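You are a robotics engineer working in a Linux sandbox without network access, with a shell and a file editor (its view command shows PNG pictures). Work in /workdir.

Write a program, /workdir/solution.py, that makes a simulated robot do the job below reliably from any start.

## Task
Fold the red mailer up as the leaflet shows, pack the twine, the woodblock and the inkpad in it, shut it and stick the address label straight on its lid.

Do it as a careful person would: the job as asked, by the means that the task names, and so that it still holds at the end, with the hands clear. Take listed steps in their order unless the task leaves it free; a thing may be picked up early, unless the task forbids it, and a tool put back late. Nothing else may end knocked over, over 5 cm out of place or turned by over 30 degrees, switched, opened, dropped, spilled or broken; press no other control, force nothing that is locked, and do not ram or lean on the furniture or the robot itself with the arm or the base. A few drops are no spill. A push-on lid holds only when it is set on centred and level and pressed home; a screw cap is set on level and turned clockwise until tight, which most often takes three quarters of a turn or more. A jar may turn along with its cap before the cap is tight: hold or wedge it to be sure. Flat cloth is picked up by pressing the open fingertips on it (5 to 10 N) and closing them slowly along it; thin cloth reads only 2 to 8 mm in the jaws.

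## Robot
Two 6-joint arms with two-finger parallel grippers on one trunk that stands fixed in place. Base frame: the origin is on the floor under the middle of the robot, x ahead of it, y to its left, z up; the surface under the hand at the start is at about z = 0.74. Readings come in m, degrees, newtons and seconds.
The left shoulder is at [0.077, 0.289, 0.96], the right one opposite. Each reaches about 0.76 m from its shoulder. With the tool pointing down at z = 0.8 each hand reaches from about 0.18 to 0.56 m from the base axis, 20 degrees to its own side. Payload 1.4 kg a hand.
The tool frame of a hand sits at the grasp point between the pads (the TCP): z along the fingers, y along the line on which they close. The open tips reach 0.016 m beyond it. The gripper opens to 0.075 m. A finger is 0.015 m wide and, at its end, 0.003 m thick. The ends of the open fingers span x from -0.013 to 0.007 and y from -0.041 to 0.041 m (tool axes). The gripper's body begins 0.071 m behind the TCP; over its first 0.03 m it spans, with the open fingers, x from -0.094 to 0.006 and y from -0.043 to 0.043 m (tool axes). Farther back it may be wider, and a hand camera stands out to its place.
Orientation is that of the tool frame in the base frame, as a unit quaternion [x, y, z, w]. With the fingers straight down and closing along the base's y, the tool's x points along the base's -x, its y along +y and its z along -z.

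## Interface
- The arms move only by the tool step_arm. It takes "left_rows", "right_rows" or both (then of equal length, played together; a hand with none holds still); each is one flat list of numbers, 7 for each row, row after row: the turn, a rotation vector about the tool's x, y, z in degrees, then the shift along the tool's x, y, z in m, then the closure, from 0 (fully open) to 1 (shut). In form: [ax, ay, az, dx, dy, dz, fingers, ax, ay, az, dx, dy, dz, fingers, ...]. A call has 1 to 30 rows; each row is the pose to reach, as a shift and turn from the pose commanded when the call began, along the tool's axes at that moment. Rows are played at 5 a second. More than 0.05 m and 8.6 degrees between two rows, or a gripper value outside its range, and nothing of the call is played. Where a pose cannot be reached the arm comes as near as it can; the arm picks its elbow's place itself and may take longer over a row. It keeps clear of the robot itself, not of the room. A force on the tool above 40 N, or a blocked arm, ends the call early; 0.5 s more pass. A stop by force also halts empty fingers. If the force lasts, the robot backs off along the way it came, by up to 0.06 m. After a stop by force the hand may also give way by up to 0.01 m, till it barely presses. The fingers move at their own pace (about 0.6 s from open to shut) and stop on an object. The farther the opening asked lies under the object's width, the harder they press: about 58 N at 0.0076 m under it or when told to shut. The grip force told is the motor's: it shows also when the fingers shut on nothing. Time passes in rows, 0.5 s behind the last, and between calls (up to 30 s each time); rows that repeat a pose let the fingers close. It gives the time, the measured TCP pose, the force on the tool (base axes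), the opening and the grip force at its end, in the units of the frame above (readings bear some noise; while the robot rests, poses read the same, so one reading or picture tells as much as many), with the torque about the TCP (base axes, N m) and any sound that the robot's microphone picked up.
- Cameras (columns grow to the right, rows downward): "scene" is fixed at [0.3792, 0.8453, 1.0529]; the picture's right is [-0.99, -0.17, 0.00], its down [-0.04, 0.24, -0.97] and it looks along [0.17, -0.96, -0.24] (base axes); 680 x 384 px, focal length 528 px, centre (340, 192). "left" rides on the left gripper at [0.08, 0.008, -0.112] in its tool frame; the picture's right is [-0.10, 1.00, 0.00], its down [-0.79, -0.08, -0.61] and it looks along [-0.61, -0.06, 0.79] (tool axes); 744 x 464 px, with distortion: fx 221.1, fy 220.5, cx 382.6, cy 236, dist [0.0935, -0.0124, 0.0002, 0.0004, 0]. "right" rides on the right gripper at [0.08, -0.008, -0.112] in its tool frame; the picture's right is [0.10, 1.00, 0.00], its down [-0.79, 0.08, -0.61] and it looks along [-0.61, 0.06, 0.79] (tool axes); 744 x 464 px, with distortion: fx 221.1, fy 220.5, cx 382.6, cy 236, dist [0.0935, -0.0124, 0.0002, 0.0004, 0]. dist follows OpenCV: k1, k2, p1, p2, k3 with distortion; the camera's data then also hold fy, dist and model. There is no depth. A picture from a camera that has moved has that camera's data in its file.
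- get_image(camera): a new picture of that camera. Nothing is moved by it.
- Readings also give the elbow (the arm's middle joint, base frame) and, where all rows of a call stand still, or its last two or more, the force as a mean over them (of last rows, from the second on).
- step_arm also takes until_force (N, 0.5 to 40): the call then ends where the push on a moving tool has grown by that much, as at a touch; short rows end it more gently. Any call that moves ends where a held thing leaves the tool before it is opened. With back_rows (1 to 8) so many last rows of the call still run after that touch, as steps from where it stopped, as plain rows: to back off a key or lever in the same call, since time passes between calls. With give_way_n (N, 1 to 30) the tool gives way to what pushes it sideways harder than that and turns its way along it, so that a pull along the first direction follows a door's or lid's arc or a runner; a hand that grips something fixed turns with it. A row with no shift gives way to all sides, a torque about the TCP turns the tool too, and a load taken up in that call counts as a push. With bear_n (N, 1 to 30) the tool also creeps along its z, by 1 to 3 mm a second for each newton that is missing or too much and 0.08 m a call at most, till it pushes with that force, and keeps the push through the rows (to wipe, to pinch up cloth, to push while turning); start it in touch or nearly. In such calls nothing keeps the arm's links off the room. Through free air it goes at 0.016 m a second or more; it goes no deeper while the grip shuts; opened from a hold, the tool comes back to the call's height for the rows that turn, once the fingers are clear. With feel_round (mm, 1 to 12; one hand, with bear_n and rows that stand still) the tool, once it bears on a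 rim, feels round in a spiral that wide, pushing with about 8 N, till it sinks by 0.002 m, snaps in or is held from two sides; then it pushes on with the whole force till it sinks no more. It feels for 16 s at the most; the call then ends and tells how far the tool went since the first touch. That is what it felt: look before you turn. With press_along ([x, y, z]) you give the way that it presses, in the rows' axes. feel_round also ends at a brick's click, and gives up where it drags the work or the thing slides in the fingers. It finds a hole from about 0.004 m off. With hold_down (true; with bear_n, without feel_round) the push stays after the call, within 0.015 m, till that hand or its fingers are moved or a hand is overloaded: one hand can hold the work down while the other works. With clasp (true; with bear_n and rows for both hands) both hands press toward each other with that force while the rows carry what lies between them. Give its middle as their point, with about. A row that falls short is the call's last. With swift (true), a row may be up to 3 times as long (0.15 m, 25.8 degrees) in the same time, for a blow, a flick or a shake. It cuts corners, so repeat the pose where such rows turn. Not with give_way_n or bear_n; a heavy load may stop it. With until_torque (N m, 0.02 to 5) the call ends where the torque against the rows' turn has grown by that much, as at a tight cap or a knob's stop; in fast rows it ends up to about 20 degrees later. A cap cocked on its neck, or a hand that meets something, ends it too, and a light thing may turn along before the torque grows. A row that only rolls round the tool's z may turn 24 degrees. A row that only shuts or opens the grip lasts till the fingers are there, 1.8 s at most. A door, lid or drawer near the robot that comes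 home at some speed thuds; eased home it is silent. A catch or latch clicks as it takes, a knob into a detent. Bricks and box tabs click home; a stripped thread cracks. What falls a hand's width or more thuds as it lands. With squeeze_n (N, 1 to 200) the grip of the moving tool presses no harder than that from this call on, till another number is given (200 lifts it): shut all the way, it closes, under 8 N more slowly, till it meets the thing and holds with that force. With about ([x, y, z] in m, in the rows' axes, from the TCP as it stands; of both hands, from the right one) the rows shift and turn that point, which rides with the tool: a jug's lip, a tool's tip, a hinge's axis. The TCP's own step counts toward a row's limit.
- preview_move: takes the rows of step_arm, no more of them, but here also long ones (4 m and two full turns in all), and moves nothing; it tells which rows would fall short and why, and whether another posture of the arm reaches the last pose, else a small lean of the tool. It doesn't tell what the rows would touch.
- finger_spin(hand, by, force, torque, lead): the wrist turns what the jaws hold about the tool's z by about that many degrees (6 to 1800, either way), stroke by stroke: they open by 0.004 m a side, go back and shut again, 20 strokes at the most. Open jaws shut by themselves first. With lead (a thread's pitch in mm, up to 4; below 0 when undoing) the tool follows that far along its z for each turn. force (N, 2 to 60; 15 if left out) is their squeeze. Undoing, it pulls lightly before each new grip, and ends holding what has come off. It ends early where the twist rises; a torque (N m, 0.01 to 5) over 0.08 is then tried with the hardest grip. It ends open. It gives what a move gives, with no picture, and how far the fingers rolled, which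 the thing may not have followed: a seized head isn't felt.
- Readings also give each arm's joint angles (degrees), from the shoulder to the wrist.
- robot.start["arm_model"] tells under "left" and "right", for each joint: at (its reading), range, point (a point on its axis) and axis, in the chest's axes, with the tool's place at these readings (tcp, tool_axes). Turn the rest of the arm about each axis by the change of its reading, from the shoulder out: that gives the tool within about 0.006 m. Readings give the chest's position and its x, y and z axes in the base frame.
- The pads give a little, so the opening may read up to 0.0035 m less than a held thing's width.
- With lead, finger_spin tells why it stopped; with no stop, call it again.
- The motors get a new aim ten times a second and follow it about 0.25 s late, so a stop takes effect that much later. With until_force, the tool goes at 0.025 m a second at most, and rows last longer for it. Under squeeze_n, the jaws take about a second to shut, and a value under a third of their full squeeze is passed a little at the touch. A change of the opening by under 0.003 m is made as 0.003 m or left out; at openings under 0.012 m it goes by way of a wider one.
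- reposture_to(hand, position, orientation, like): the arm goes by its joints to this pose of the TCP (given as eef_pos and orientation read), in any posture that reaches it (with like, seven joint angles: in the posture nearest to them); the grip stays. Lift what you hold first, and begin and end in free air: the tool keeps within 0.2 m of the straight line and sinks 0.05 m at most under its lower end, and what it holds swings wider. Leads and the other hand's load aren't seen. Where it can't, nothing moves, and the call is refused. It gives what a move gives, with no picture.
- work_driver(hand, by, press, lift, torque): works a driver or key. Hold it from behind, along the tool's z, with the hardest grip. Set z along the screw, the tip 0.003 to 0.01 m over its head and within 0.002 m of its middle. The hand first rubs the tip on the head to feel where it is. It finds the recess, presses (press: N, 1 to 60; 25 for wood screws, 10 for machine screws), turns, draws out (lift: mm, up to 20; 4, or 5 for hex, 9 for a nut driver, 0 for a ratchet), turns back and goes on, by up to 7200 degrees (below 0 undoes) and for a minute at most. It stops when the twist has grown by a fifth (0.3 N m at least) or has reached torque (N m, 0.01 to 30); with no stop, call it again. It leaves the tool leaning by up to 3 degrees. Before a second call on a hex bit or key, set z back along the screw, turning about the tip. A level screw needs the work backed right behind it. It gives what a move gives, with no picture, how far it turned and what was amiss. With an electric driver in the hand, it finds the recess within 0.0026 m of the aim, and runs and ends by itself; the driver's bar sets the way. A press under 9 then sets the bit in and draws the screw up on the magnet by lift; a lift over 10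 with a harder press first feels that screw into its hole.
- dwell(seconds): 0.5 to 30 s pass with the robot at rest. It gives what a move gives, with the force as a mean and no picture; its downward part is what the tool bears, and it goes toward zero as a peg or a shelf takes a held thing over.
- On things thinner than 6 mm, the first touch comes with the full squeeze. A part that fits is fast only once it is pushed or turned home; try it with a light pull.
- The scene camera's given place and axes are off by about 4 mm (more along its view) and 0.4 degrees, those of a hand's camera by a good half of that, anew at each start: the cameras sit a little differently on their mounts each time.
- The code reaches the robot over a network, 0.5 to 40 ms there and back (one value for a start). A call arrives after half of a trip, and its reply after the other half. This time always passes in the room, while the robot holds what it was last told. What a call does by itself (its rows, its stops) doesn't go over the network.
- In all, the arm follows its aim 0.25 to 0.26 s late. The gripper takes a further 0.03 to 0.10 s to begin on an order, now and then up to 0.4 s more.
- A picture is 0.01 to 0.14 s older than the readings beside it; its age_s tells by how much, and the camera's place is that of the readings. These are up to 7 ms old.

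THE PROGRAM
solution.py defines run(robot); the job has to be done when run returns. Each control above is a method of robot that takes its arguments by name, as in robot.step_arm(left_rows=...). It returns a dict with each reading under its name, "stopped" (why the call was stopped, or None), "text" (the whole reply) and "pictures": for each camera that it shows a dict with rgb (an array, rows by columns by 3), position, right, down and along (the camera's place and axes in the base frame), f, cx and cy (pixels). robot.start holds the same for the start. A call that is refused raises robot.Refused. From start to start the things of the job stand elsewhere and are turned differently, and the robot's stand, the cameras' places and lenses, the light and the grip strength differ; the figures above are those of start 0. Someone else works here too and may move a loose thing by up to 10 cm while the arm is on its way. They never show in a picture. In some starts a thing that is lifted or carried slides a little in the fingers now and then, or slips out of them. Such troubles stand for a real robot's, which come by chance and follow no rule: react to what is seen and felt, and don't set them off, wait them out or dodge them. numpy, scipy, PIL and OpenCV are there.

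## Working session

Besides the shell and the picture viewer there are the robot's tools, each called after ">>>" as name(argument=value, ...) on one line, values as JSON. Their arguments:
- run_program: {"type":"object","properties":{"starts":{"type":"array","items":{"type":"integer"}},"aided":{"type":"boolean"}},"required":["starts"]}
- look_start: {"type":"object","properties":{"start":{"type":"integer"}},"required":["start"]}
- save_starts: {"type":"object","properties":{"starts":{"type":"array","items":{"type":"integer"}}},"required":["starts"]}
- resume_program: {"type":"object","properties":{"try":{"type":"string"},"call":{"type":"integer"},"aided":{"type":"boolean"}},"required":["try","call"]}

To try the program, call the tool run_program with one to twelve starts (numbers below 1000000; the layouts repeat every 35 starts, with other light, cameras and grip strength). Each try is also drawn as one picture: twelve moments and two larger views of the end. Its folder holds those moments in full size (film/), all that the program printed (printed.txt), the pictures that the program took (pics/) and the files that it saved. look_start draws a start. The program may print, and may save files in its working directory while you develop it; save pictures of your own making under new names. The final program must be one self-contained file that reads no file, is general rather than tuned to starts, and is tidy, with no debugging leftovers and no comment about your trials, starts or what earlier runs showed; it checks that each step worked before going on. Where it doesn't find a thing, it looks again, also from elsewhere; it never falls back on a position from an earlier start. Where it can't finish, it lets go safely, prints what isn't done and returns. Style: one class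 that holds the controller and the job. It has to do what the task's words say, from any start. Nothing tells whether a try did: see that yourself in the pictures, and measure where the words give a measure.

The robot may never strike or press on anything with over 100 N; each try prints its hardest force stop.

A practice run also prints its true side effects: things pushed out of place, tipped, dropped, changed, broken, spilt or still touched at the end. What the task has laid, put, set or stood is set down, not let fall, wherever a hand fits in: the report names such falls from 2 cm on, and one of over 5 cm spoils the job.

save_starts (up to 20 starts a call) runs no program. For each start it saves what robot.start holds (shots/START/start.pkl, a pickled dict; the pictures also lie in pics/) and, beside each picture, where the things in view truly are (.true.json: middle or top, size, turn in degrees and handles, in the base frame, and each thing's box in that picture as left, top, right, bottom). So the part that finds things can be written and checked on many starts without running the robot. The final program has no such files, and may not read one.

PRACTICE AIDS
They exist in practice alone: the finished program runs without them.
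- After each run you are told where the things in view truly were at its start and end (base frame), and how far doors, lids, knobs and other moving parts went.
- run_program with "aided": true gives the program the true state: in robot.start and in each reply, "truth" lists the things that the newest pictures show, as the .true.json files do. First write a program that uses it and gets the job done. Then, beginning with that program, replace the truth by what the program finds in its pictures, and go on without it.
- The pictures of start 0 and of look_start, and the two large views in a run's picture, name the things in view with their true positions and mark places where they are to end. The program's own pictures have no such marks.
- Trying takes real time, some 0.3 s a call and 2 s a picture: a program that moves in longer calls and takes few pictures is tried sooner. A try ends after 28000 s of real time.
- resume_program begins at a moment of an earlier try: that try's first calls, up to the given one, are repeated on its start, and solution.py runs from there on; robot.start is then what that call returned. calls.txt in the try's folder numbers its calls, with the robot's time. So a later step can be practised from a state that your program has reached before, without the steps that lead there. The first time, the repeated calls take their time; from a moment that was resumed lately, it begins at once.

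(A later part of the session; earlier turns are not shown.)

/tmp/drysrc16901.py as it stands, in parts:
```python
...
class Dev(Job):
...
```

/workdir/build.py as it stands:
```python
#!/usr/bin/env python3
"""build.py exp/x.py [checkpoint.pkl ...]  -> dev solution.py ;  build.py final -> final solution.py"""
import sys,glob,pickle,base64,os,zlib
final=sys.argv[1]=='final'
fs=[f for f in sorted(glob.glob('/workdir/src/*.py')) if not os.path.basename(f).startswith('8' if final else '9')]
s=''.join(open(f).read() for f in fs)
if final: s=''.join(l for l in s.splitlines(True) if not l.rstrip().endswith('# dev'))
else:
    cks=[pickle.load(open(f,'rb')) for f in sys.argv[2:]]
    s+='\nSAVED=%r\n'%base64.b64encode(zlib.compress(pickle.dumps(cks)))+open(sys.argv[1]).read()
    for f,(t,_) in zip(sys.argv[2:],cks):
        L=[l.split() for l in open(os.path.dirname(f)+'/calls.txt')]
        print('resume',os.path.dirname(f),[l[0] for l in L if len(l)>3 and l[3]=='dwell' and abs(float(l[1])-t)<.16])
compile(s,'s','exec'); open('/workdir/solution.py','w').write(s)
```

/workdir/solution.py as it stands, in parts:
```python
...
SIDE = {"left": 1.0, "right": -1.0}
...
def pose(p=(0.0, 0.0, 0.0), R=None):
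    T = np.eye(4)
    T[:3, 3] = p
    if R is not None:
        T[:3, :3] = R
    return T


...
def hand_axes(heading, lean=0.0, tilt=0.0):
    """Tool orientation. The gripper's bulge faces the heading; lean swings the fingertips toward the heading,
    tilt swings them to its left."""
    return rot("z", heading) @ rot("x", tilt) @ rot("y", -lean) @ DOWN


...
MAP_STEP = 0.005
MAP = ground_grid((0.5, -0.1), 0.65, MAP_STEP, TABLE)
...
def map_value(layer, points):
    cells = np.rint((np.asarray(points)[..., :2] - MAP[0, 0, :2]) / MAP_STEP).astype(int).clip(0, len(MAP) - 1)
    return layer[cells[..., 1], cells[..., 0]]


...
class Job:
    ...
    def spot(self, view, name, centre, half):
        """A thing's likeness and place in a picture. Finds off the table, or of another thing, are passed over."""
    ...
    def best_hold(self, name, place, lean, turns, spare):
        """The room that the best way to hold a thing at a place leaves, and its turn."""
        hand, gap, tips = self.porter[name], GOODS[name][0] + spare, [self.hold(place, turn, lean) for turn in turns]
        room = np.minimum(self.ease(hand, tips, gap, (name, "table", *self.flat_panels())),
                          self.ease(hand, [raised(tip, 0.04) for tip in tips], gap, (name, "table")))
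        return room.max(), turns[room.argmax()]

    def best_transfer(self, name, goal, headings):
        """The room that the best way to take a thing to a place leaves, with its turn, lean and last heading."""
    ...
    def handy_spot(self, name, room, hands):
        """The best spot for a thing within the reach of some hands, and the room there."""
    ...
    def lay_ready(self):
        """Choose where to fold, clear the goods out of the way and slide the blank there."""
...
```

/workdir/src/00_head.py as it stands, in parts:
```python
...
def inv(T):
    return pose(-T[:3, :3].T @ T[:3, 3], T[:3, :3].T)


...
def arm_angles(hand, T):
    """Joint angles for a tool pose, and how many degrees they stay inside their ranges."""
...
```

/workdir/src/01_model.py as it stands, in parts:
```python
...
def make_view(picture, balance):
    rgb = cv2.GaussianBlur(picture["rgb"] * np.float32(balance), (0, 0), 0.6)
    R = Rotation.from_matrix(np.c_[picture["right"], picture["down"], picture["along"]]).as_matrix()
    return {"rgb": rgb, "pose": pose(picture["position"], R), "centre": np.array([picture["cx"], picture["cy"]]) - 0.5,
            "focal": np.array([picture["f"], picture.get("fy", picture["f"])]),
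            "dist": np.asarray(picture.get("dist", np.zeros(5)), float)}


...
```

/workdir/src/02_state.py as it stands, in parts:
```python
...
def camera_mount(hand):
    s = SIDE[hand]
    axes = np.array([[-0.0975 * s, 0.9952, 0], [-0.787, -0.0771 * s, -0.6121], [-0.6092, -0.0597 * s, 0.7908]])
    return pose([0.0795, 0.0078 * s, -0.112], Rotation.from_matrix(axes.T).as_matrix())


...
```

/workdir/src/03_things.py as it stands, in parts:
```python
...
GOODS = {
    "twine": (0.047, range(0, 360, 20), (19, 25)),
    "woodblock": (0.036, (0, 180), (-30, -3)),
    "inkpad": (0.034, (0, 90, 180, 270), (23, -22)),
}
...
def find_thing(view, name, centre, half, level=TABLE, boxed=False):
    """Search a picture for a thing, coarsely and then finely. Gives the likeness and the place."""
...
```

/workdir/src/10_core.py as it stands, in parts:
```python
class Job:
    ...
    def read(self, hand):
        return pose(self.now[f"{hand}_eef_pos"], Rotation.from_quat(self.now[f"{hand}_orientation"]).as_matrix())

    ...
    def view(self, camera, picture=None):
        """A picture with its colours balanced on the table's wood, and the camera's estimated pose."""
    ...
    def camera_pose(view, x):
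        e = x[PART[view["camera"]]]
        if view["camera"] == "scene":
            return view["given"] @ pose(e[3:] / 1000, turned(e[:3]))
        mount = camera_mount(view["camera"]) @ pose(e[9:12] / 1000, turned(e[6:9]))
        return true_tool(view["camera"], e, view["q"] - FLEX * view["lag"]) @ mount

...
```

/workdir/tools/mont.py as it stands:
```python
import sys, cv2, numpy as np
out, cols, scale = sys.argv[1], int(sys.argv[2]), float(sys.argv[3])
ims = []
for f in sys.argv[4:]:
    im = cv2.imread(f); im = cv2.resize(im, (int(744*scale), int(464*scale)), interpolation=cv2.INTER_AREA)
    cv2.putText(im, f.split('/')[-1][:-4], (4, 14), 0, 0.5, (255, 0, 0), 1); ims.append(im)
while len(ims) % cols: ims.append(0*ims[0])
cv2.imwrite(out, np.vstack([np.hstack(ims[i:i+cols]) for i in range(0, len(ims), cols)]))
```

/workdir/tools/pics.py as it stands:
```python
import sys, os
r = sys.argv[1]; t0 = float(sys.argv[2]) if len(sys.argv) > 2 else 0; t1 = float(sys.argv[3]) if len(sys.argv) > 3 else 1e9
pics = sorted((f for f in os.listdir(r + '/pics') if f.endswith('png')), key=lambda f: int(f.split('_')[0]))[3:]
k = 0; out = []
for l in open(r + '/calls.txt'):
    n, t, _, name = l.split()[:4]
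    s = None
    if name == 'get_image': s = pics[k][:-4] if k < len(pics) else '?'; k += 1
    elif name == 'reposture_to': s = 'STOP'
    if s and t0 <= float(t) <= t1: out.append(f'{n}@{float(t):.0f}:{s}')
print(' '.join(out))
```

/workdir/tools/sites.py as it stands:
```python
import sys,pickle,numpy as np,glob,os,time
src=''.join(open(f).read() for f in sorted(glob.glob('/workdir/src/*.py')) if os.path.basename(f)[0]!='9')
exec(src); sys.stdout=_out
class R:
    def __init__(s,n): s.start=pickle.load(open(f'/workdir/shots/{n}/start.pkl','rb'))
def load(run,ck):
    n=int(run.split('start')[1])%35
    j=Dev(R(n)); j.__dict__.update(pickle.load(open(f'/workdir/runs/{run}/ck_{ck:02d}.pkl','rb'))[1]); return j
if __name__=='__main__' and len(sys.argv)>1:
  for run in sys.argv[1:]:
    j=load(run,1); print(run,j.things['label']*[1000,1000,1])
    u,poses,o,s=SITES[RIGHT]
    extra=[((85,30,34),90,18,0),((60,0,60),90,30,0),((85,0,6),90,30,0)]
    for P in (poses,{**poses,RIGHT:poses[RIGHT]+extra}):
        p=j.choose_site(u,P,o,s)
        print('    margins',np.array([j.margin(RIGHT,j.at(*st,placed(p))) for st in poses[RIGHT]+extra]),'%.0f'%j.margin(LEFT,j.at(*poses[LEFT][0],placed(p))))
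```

```bash
cd /workdir; python3 tools/pics.py runs/111_start545 60; echo; python3 tools/pics.py runs/111_start558 60 230; echo;  python3 tools/pics.py runs/111_start558 540
```

```text
42@70:052_left 44@74:055_left 57@94:070_left 59@98:073_left 72@118:088_left 74@127:091_left 81@137:099_left 83@139:101_left 85@142:104_left 87@145:106_left 89@148:108_left 92@153:112_left 94@154:114_left 96@158:116_left 99@162:120_left 101@164:122_left 103@167:124_left 106@172:128_left 108@174:130_left 110@177:132_left 113@181:136_left 115@183:138_left 117@186:140_left 120@191:144_left 122@192:146_left 124@196:148_left 127@200:152_left 129@202:154_left 131@205:156_left 134@210:159_left 136@212:162_left 138@215:164_left

41@65:051_right 44@79:056_right 46@82:058_right 59@103:075_right 61@111:078_right 74@131:093_left 76@135:096_left 89@150:111_left 90@150:112_right 91@150:113_scene 92@150:114_left 93@150:115_right 94@151:116_scene 99@169:123_left 100@169:124_right 101@169:125_scene 102@170:126_left 103@170:127_right 104@170:128_scene 109@180:134_left 110@180:135_right 111@180:136_scene 112@180:137_left 113@180:138_right 114@181:139_scene 119@188:144_left 120@188:145_right 121@188:146_scene 122@189:147_left 123@189:148_right 124@189:149_scene 127@194:152_left 128@194:153_right 131@198:156_left 132@198:157_right 144@216:171_left 145@217:172_right 147@220:174_left 148@220:175_right 151@224:179_left 152@224:180_right

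340@542:383_right 342@544:385_right 344@547:387_right 347@551:390_right 349@553:392_right 351@556:394_right 354@560:397_right 356@562:399_right 358@565:401_right 361@569:405_right 363@571:407_right 365@574:409_right 368@579:412_right 370@580:414_right 372@583:416_right 375@588:419_right 377@589:421_right 379@592:423_right 382@597:427_right 384@599:429_right 386@602:431_right
```

View /workdir/runs/111_start558/film.png

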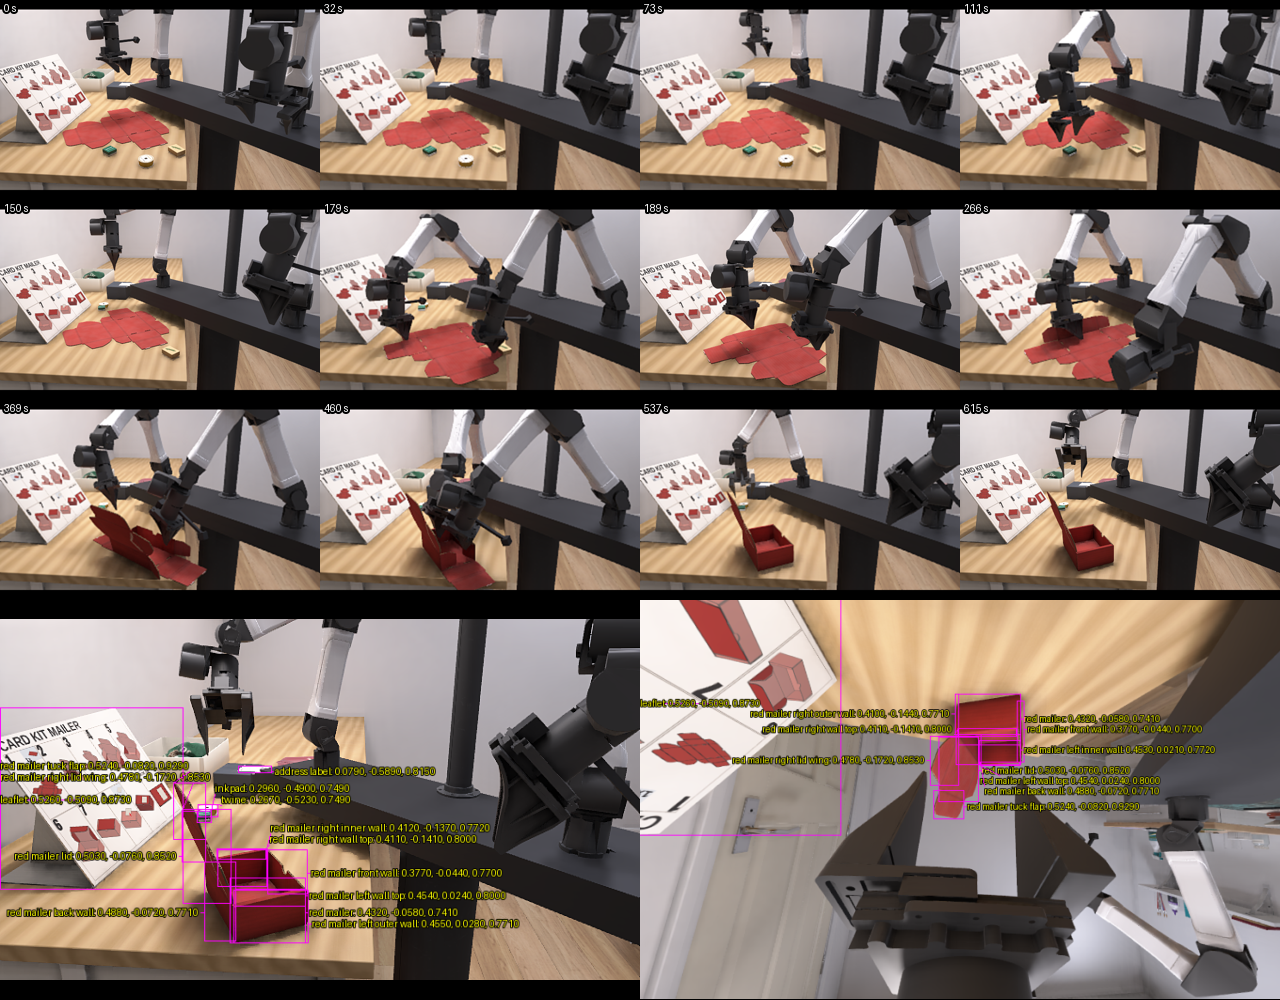

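```bash
cd /workdir && P=runs/111_start545/pics; Q=runs/111_start558/pics; python3 tools/mont.py /tmp/m.png 3 0.7 $P/070_left.png $P/088_left.png $P/091_left.png $P/099_left.png $P/101_left.png $P/104_left.png $Q/383_right.png $Q/385_right.png $Q/387_right.png
```

```text
(no output)
```

View /tmp/m.png

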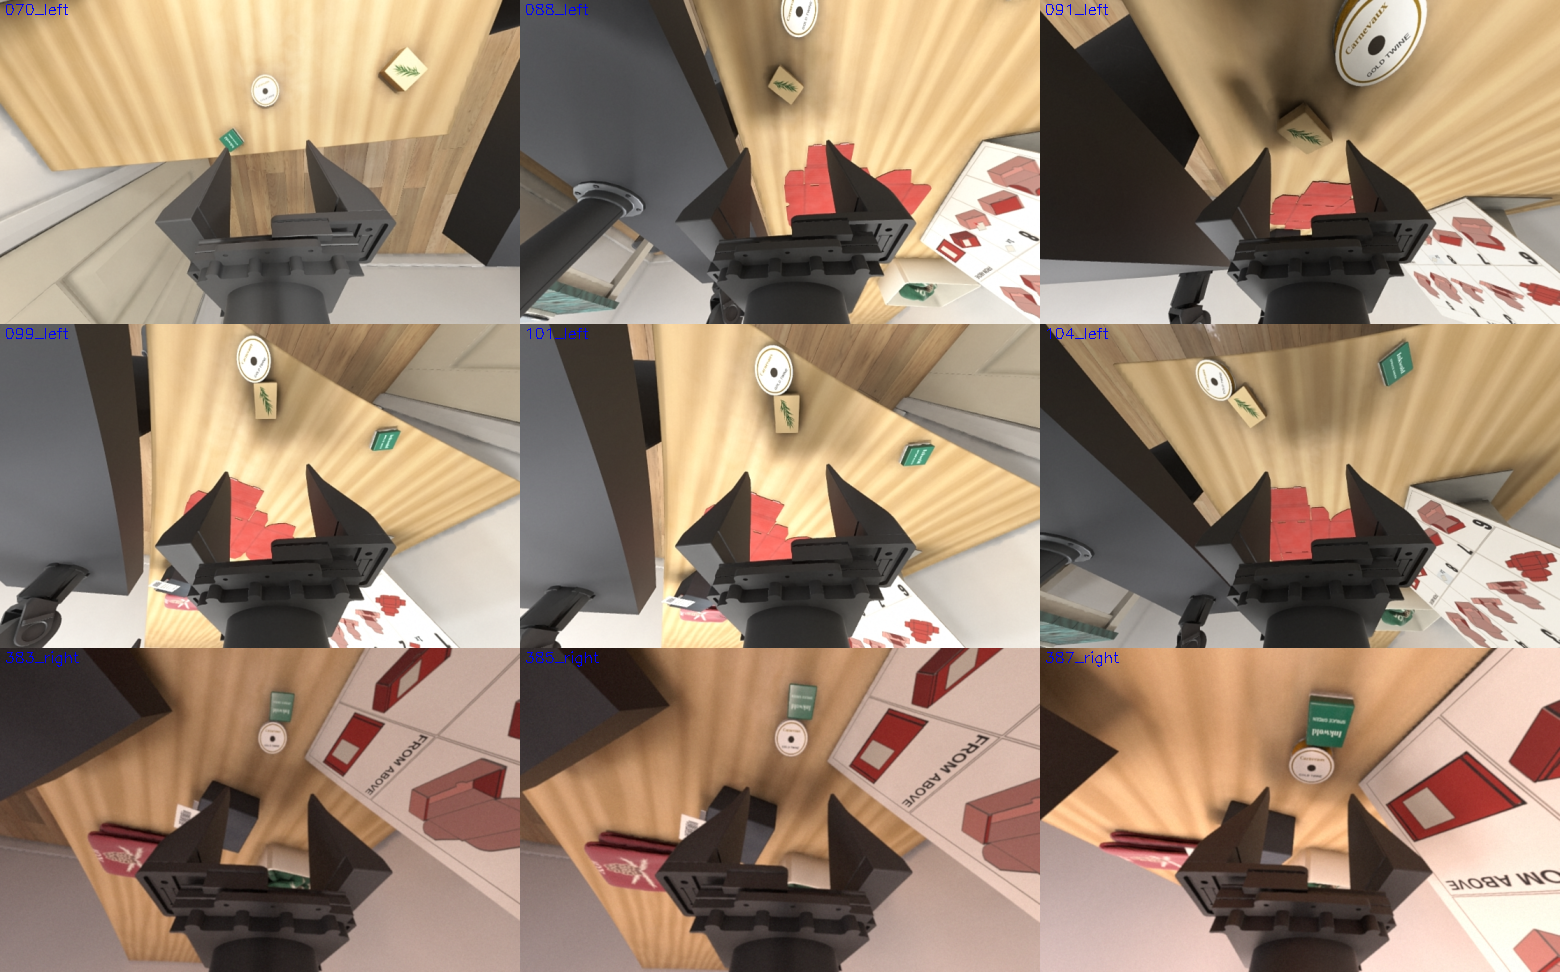

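```bash
cd /workdir && cat > /tmp/t.py <<'EOF'
import sys; sys.argv=sys.argv[:1]
exec(open('/workdir/tools/sites.py').read())
import json
def pic(f):
    d=json.load(open(f+'.json')); d['rgb']=cv2.imread(f+'.png')[:,:,::-1]; return d
for P,cam,name,c,ns in (('/workdir/runs/111_start545/pics/','left','woodblock',(0.325,0.185),(88,99,101,104,106,108)),('/workdir/runs/111_start558/pics/','right','twine',(0.267,-0.523),(383,385,387,390,394))):
  j=Dev(R(8)); j.T={}; j.view(cam,pic(P+'000_'+cam))
  for n in ns:
    p=pic(P+'%03d_%s'%(n,cam)); v=make_view(p,j.balance[cam])
    reading=v['pose']@inv(camera_mount(cam))
    v.update(camera=cam,q=arm_angles(cam,reading)[0],lag=np.zeros(6)); v['pose']=j.camera_pose(v,j.x)
    l,pl=find_thing(v,name,np.array(c),0.1)
    print(n,'%.2f'%l,pl*[1000,1000,1],['%s %.2f %s'%(o,*[(a,1000*(b-pl)[:2]) for a,b in [find_thing(v,o,pl,0.012)]][0]) for o in GOODS if o!=name])
EOF
python3 /tmp/t.py
```

```text
88 0.78 [262 138 137] ['twine 0.38 [-2 1]', 'inkpad 0.26 [-5 8]']
99 0.62 [324 186 117] ['twine 0.28 [0 1]', 'inkpad 0.24 [5 -6]']
101 0.59 [326 186 118] ['twine 0.28 [0 1]', 'inkpad 0.23 [4 -7]']
104 0.80 [324 188 115] ['twine 0.39 [-2 -2]', 'inkpad 0.31 [3 -3]']
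106 0.66 [326 186 115] ['twine 0.29 [-1 0]', 'inkpad 0.23 [5 -7]']
108 0.28 [408 282 20] ['twine 0.22 [-7 -5]', 'inkpad 0.22 [2 6]']
383 0.67 [273 -538 0] ['woodblock 0.46 [1 0]', 'inkpad 0.36 [-1 -4]']
385 0.68 [272 -538 0] ['woodblock 0.46 [1 0]', 'inkpad 0.37 [-2 -4]']
387 0.51 [269 -535 0] ['woodblock 0.50 [1 0]', 'inkpad 0.52 [16 5]']
390 0.67 [274 -538 0] ['woodblock 0.45 [1 0]', 'inkpad 0.37 [-2 -3]']
394 0.51 [268 -537 0] ['woodblock 0.49 [2 0]', 'inkpad 0.51 [17 4]']
```

View /workdir/runs/111_start545/pics/108_left.png

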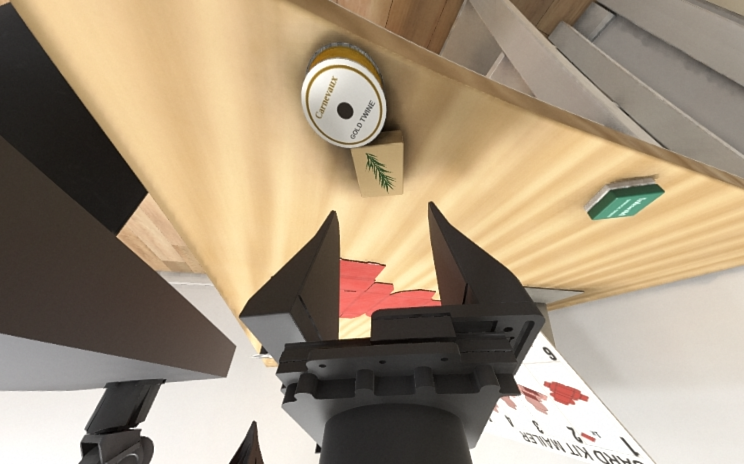

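```bash
cd /workdir && echo 'def experiment(j): j.chain(1)' > exp/to1.py && python3 build.py exp/to1.py; for r in runs/*/ck_01.pkl; do d=${r%/*}; n=${d##*start}; echo "$((n%35)) ${d#runs/}"; done | awk '$2>"075"{a[$1]=a[$1]" "$2} END{for(k=0;k<35;k++) print k":"a[k]}' | sed 's/_start/_/g'
```

```text
0: 085_105
1: 085_106
2: 082_37 085_107 098_352
3: 082_38 090_143
4: 082_39 083_74
5: 085_110
6: 082_41 085_111
7: 082_42 083_77 090_147 104_427
8: 085_113 109_498
9: 085_114 086_114 090_114
10: 082_45
11: 082_46 090_151
12: 085_117
13: 085_118
14: 085_119
15: 085_120
16: 086_121 090_156
17: 086_122 090_122
18: 082_53 090_158
19: 083_54
20: 082_55 090_160
21: 086_126
22: 086_127
23: 086_128
24: 086_129 090_129
25: 082_60 090_165
26: 086_131 090_166
27: 083_62
28: 083_63 090_168
29: 083_64
30: 083_65
31: 083_66
32: 083_67
33: 085_138 086_138 086_173 109_523
34: 083_69
```

>>> run_program(starts=[558,545], aided=true)

```text
start 558: the program ran to its end; ended at 67 s after 45 calls; force stops 0; side effects: none; picture: runs/112_start558/film.png
truly, at the start (base frame, m): red mailer middle [0.284, -0.236, 0.741], turned -103.0 degrees; twine middle [0.422, 0.033, 0.749], turned 81.0 degrees; red mailer inside top [0.288, -0.237, 0.743], turned -103.0 degrees; woodblock middle [0.305, 0.047, 0.749], turned 85.0 degrees; inkpad middle [0.477, -0.094, 0.749], turned -172.0 degrees; address label middle [0.079, -0.589, 0.815], turned -140.0 degrees; red mailer right outer wall middle [0.258, -0.351, 0.741], turned to -0.0 degrees (shut 90.0, open 0.0); red mailer right wall top middle [0.251, -0.382, 0.741], turned to 0.0 degrees (shut 90.0, open 0.0); red mailer right inner wall middle [0.243, -0.413, 0.741], turned to 0.0 degrees (shut 90.0, open 0.0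); red mailer right front ear middle [0.178, -0.324, 0.741], turned to -0.0 degrees (shut 90.0, open 0.0); red mailer right back ear middle [0.342, -0.362, 0.741], turned to 0.0 degrees (shut 90.0, open 0.0); red mailer front wall middle [0.201, -0.217, 0.741], turned to 0.0 degrees (shut 90.0, open 0.0); red mailer back wall middle [0.368, -0.256, 0.741], turned to -0.0 degrees (shut 90.0, open 0.0); red mailer right lid wing middle [0.428, -0.37, 0.741], turned to 0.0 degrees (shut 90.0, open 0.0); red mailer lid middle [0.449, -0.274, 0.741], turned to -0.0 degrees (shut 90.0, open 0.0); red mailer left outer wall middle [0.311, -0.122, 0.741], turned to -0.0 degrees (shut 90.0, open 0.0)
truly, at the end (base frame, m): red mailer middle [0.284, -0.236, 0.741], turned -103.0 degrees; twine middle [0.422, 0.033, 0.749], turned 81.0 degrees; red mailer inside top [0.288, -0.237, 0.743], turned -103.0 degrees; woodblock middle [0.305, 0.047, 0.749], turned 85.0 degrees; inkpad middle [0.477, -0.094, 0.749], turned -172.0 degrees; address label middle [0.079, -0.589, 0.815], turned -140.0 degrees; label feeder middle [0.107, -0.622, 0.777], turned -140.0 degrees; red mailer right inner wall middle [0.243, -0.413, 0.741], turned to 0.0 degrees (shut 90.0, open 0.0); red mailer right wall top middle [0.251, -0.382, 0.741], turned to 0.0 degrees (shut 90.0, open 0.0); red mailer right front ear middle [0.178, -0.324, 0.741], turned to -0.0 degrees (shut 90.0, open 0.0); folded red t-shirt middle [-0.177, -0.664, 0.771], turned -134.0 degrees; red mailer right outer wall middle [0.258, -0.351, 0.741], turned to -0.0 degrees (shut 90.0, open 0.0); folded red t-shirt middle [-0.167, -0.669, 0.75], turned -136.0 degrees; red mailer right back ear middle [0.342, -0.362, 0.741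], turned to 0.0 degrees (shut 90.0, open 0.0); green t-shirt middle [0.12, -0.97, 0.774], its own corners (two of the hem, then the upper outer ends) [[0.089, -0.956, 0.753], [0.103, -0.979, 0.745], [0.1, -1.073, 0.745], [0.171, -0.881, 0.746]], the middle of its top edge [0.163, -0.989, 0.746], 21% lying open; shirt basket middle [0.12, -0.969, 0.782], turned -135.0 degrees
truly, parts that move: red mailer right outer wall turns from 90 (shut) to 0 (open) degrees: -0 at the start, -0 to -0 on the way, -0 at the end; red mailer right wall top turns from 90 (shut) to 0 (open) degrees: 0 at the start, 0 to 0 on the way, 0 at the end; red mailer right inner wall turns from 90 (shut) to 0 (open) degrees: 0 at the start, 0 to 0 on the way, 0 at the end; red mailer right front ear turns from 90 (shut) to 0 (open) degrees: -0 at the start, -0 to -0 on the way, -0 at the end; red mailer right back ear turns from 90 (shut) to 0 (open) degrees: 0 at the start, 0 to 0 on the way, 0 at the end; red mailer front wall turns from 90 (shut) to 0 (open) degrees: 0 at the start, 0 to 0 on the way, 0 at the end; red mailer back wall turns from 90 (shut) to 0 (open) degrees: -0 at the start, -0 to -0 on the way, -0 at the end; red mailer right lid wing turns from 90 (shut) to 0 (open) degrees: 0 at the start, 0 to 0 on the way, 0 at the end

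start 545: the program ran to its end; ended at 65 s after 43 calls; force stops 0; side effects: none; picture: runs/112_start545/film.png
truly, at the start (base frame, m): red mailer middle [0.342, -0.207, 0.741], turned -93.0 degrees; twine middle [0.48, 0.134, 0.749], turned -164.0 degrees; red mailer inside top [0.346, -0.207, 0.743], turned -93.0 degrees; woodblock middle [0.263, 0.134, 0.749], turned -42.0 degrees; inkpad middle [0.42, 0.067, 0.749], turned 165.0 degrees; address label middle [0.237, -0.465, 0.815], turned -110.0 degrees; red mailer front wall middle [0.257, -0.203, 0.741], turned to 0.0 degrees (shut 90.0, open 0.0); red mailer right outer wall middle [0.337, -0.324, 0.741], turned to -0.0 degrees (shut 90.0, open 0.0); red mailer right front ear middle [0.253, -0.313, 0.741], turned to -0.0 degrees (shut 90.0, open 0.0); red mailer right wall top middle [0.335, -0.356, 0.741], turned to 0.0 degrees (shut 90.0, open 0.0); red mailer back wall middle [0.428, -0.211, 0.741], turned to -0.0 degrees (shut 90.0, open 0.0); red mailer right back ear middle [0.421, -0.32, 0.741], turned to 0.0 degrees (shut 90.0, open 0.0); red mailer right inner wall middle [0.334, -0.388, 0.741], turned to 0.0 degrees (shut 90.0, open 0.0); red mailer left front ear middle [0.263, -0.093, 0.741], turned to -0.0 degrees (shut 90.0, open 0.0); red mailer left outer wall middle [0.347, -0.089, 0.741], turned to -0.0 degrees (shut 90.0, open 0.0); red mailer left back ear middle [0.431, -0.101, 0.741], turned to 0.0 degrees (shut 90.0, open 0.0)
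truly, at the end (base frame, m): red mailer middle [0.342, -0.207, 0.741], turned -93.0 degrees; twine middle [0.48, 0.134, 0.749], turned -164.0 degrees; red mailer inside top [0.346, -0.207, 0.743], turned -93.0 degrees; woodblock middle [0.263, 0.134, 0.749], turned -42.0 degrees; address label middle [0.237, -0.465, 0.815], turned -110.0 degrees; label feeder middle [0.277, -0.479, 0.777], turned -110.0 degrees; red mailer right inner wall middle [0.334, -0.388, 0.741], turned to 0.0 degrees (shut 90.0, open 0.0); red mailer right wall top middle [0.335, -0.356, 0.741], turned to 0.0 degrees (shut 90.0, open 0.0); red mailer right front ear middle [0.253, -0.313, 0.741], turned to -0.0 degrees (shut 90.0, open 0.0); red mailer right outer wall middle [0.337, -0.324, 0.741], turned to -0.0 degrees (shut 90.0, open 0.0); red mailer right back ear middle [0.421, -0.32, 0.741], turned to 0.0 degrees (shut 90.0, open 0.0); red mailer front wall middle [0.257, -0.203, 0.741], turned to 0.0 degrees (shut 90.0, open 0.0); red mailer back wall middle [0.428, -0.211, 0.741], turned to -0.0 degrees (shut 90.0, open 0.0); red mailer right lid wing middle [0.508, -0.313, 0.741], turned to 0.0 degrees (shut 90.0, open 0.0); folded red t-shirt middle [0.345, -0.745, 0.771], turned -89.0 degrees; red mailer left front ear middle [0.263, -0.093, 0.741], turned to -0.0 degrees (shut 90.0, open 0.0)
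truly, parts that move: red mailer front wall turns from 90 (shut) to 0 (open) degrees: 0 at the start, 0 to 0 on the way, 0 at the end; red mailer right outer wall turns from 90 (shut) to 0 (open) degrees: -0 at the start, -0 to -0 on the way, -0 at the end; red mailer right front ear turns from 90 (shut) to 0 (open) degrees: -0 at the start, -0 to -0 on the way, -0 at the end; red mailer right wall top turns from 90 (shut) to 0 (open) degrees: 0 at the start, 0 to 0 on the way, 0 at the end; red mailer back wall turns from 90 (shut) to 0 (open) degrees: -0 at the start, -0 to -0 on the way, -0 at the end; red mailer right back ear turns from 90 (shut) to 0 (open) degrees: 0 at the start, 0 to 0 on the way, 0 at the end; red mailer right inner wall turns from 90 (shut) to 0 (open) degrees: 0 at the start, 0 to 0 on the way, 0 at the end; red mailer left front ear turns from 90 (shut) to 0 (open) degrees: -0 at the start, -0 to -0 on the way, -0 at the end
```

```bash
cd /workdir && cp bak/final_111.py solution.py; cat > tools/aside.py <<'EOF'
import sys; runs=sys.argv[1:]; sys.argv=sys.argv[:1]
exec(open('/workdir/tools/sites.py').read())
class Done(Exception): pass
ims=[]
for run in runs:
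    run=run.replace('_start','_').replace('_','_start'); j=load(run,1); j.T={}; j.note=lambda *a:0; out=[]; rooms=[]
    j.__dict__.setdefault('missed',{})
    j.tip=lambda h: pose([0.29,0.34*SIDE[h],0.94],hand_axes(-55*SIDE[h],15))
    cache=f'/tmp/sites_{run}.pkl'
    if os.path.exists(cache):
        it=iter(pickle.load(open(cache,'rb')).values()); j.choose_site=lambda *a: next(it)
    first={n:j.things[n].copy() for n in GOODS}
    def set_aside(name,room,*o):
        hand=j.porter[name]; spot,r=j.handy_spot(name,room,(hand,)); goal=(*spot[:2],0); rooms.append(room)
        e,turn,lean,heading=j.best_transfer(name,goal,range(-90,91,30))
        out.append('%s>%s(%.0f,%.0f) r%.0f/%.0f e%.0f/%.0f'%(name[:3],hand[0],*1000*spot[:2],1000*map_value(room,goal),1000*r,1000*e,1000*j.best_hold(name,goal,lean,[heading],0.007)[0]))
        j.things[name]=np.array([*goal[:2],heading-turn])
    def park(*a,**k): raise Done
    j.set_aside=set_aside; j.park=park
    try: j.lay_ready()
    except Done: pass
    pickle.dump(j.sites,open(cache,'wb'))
    print(run.replace('_start','_'),int(run.split('start')[1])%35,'|',' | '.join(out),flush=True)
    if rooms and len(runs)<5:
        im=cv2.imread(f'/workdir/runs/{run}/map.jpg')[::-1,::-1].transpose(1,0,2).copy()
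        im[abs(rooms[0]-0.03)<.003]=0,0,0
        im=cv2.resize(im,None,fx=2,fy=2)
        for n in GOODS: cv2.circle(im,tuple(((j.things[n][:2]-MAP[0,0,:2])/MAP_STEP*2).astype(int)),10,(255,255,0),1)
        ims.append(im.transpose(1,0,2)[::-1,::-1][100:500])
if ims: cv2.imwrite('/tmp/m.png',np.hstack(ims))
EOF
python3 tools/aside.py 112_558 112_545 109_523
```

```text
112_558 33 | twi>r(265,-525) r44/44 e60/37 | ink>r(295,-490) r12/11 e54/12 | woo>l(325,40) r-0/-0 e72/75
112_545 20 | ink>l(555,215) r54/54 e39/60 | twi>l(290,215) r55/52 e86/44 | woo>l(600,140) r55/52 e-15/11
109_523 33 | twi>r(265,-575) r52/52 e60/32 | woo>r(275,-665) r115/56 e71/39 | ink>r(265,-750) r187/51 e54/44
```

View /tmp/m.png

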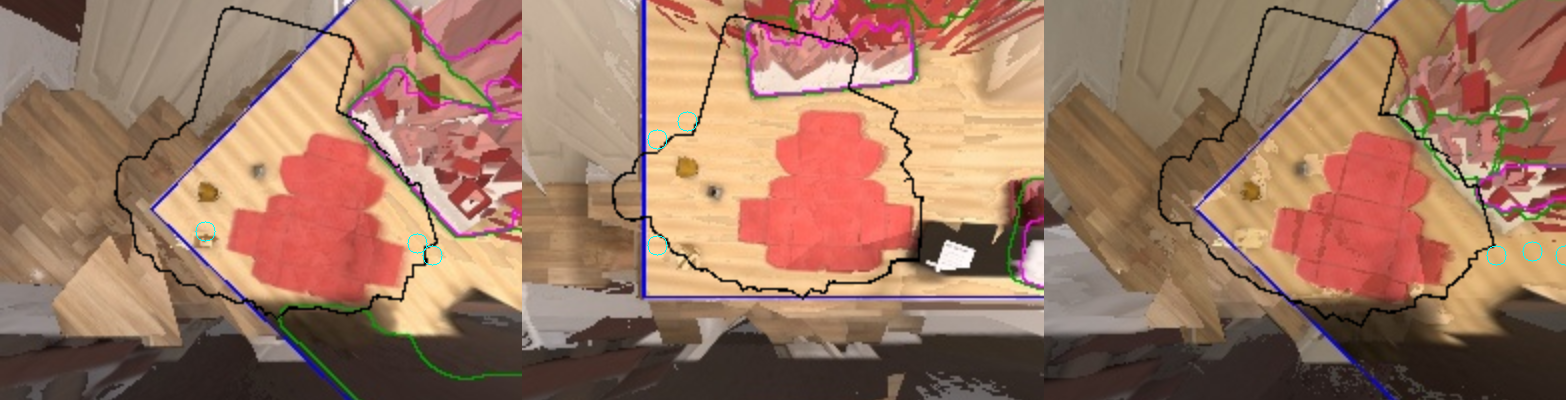

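```bash
cd /workdir && A="085_105 085_106 098_352 090_143 083_74 085_110 085_111 104_427 109_498 090_114 082_45 090_151 085_117 085_118 085_119 085_120 090_156 090_122 090_158"; B="083_54 090_160 086_126 086_127 086_128 090_129 090_165 090_166 083_62 090_168 083_64 083_65 083_66 083_67 086_138 086_173 083_69"; echo "$A" > /tmp/A; echo "$B" > /tmp/B; (python3 tools/aside.py $A > /tmp/a0.txt 2>&1 & python3 tools/aside.py $B > /tmp/b0.txt 2>&1; wait); cat /tmp/a0.txt /tmp/b0.txt
```

```text
085_105 0 | woo>l(495,345) r55/55 e94/62
085_106 1 | twi>l(535,340) r54/52 e61/53 | woo>l(565,255) r52/52 e15/49 | ink>l(305,335) r52/52 e60/59
098_352 2 | ink>l(600,240) r53/53 e59/33
090_143 3 | woo>l(535,265) r53/53 e63/102 | twi>l(295,265) r54/54 e39/58 | ink>l(585,190) r51/51 e71/47
083_74 4 | ink>l(535,240) r55/55 e30/54 | twi>l(495,320) r55/54 e65/62
085_110 5 | ink>l(535,265) r53/53 e46/68 | twi>l(295,265) r54/54 e77/55 | woo>l(585,190) r51/51 e65/46
085_111 6 | ink>l(490,350) r55/54 e64/49 | woo>l(335,350) r54/54 e81/81
104_427 7 | twi>l(620,270) r100/40 e13/16
109_498 8 | twi>l(375,295) r51/51 e70/88
090_114 9 | ink>l(540,255) r52/52 e72/70
082_45 10 | woo>l(540,305) r57/52 e66/44 | twi>l(350,375) r53/53 e56/81 | ink>l(595,235) r53/53 e39/38
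090_151 11 | woo>l(535,265) r53/53 e71/84 | ink>l(625,260) r52/52 e27/46 | twi>l(285,260) r52/52 e38/59
085_117 12 | twi>l(535,265) r53/53 e51/50 | ink>l(590,195) r57/54 e43/44 | woo>l(300,270) r52/52 e18/66
085_118 13 | woo>l(555,215) r53/53 e22/105 | ink>l(265,215) r49/49 e61/45 | twi>l(615,150) r55/53 e29/14
085_119 14 | ink>l(560,210) r53/53 e21/61 | twi>l(275,205) r52/52 e100/53 | woo>l(635,165) r60/52 e40/45
085_120 15 | ink>l(470,310) r52/52 e77/66 | woo>l(560,310) r95/55 e-10/30
090_156 16 | woo>l(540,265) r55/55 e35/70 | ink>l(595,195) r55/54 e72/43 | twi>l(295,265) r54/54 e54/59
090_122 17 | woo>l(490,295) r53/53 e77/132 | twi>l(335,290) r53/53 e48/72 | ink>l(555,235) r56/53 e25/43
090_158 18 | twi>l(490,305) r52/52 e18/58 | ink>l(545,235) r54/54 e42/49
083_54 19 | twi>l(540,295) r52/52 e79/90
090_160 20 | ink>l(550,220) r54/54 e40/63 | twi>l(285,220) r52/52 e78/51 | woo>l(595,145) r54/52 e-15/29
086_126 21 | woo>l(335,305) r53/53 e57/76 | twi>l(515,290) r52/52 e43/56
086_127 22 | woo>l(535,265) r53/52 e18/52 | ink>l(300,270) r53/53 e66/57
086_128 23 | woo>l(540,260) r52/52 e52/55 | twi>l(335,295) r52/52 e71/64 | ink>l(485,315) r46/43 e56/44
090_129 24 | woo>l(525,370) r52/52 e30/60 | twi>l(615,370) r105/52 e81/27
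090_165 25 | twi>l(340,340) r52/52 e65/80 | woo>l(545,270) r51/51 e6/39 | ink>l(505,350) r56/54 e32/54
090_166 26 | woo>l(505,380) r52/52 e44/71 | ink>l(590,350) r56/55 e52/49 | twi>l(375,410) r35/35 e-3/64
083_62 27 | ink>l(325,410) r54/54 e92/81 | woo>l(495,390) r56/53 e59/48
090_168 28 | ink>l(560,215) r51/51 e52/68 | woo>l(630,160) r54/54 e55/41 | twi>l(700,215) r120/54 e42/22
083_64 29 | ink>l(625,280) r53/53 e47/42 | twi>l(305,335) r52/52 e70/69
083_65 30 | ink>l(315,260) r54/54 e54/65 | woo>l(540,260) r44/44 e66/48
083_66 31 | woo>l(540,280) r52/52 e53/70 | twi>l(475,370) r53/53 e46/76
083_67 32 | woo>l(295,265) r54/54 e83/54 | ink>l(515,265) r37/37 e57/38
086_138 33 | twi>r(265,-565) r52/52 e60/32 | ink>r(265,-675) r120/75 e54/35 | woo>r(305,-750) r195/50 e70/41
086_173 33 | twi>r(265,-520) r39/39 e60/37 | woo>l(280,25) r0/0 e68/58 | ink>r(290,-485) r8/8 e52/10
083_69 34 | twi>l(290,215) r55/55 e58/57 | ink>l(585,215) r54/54 e56/77 | woo>l(265,150) r32/32 e75/20
```

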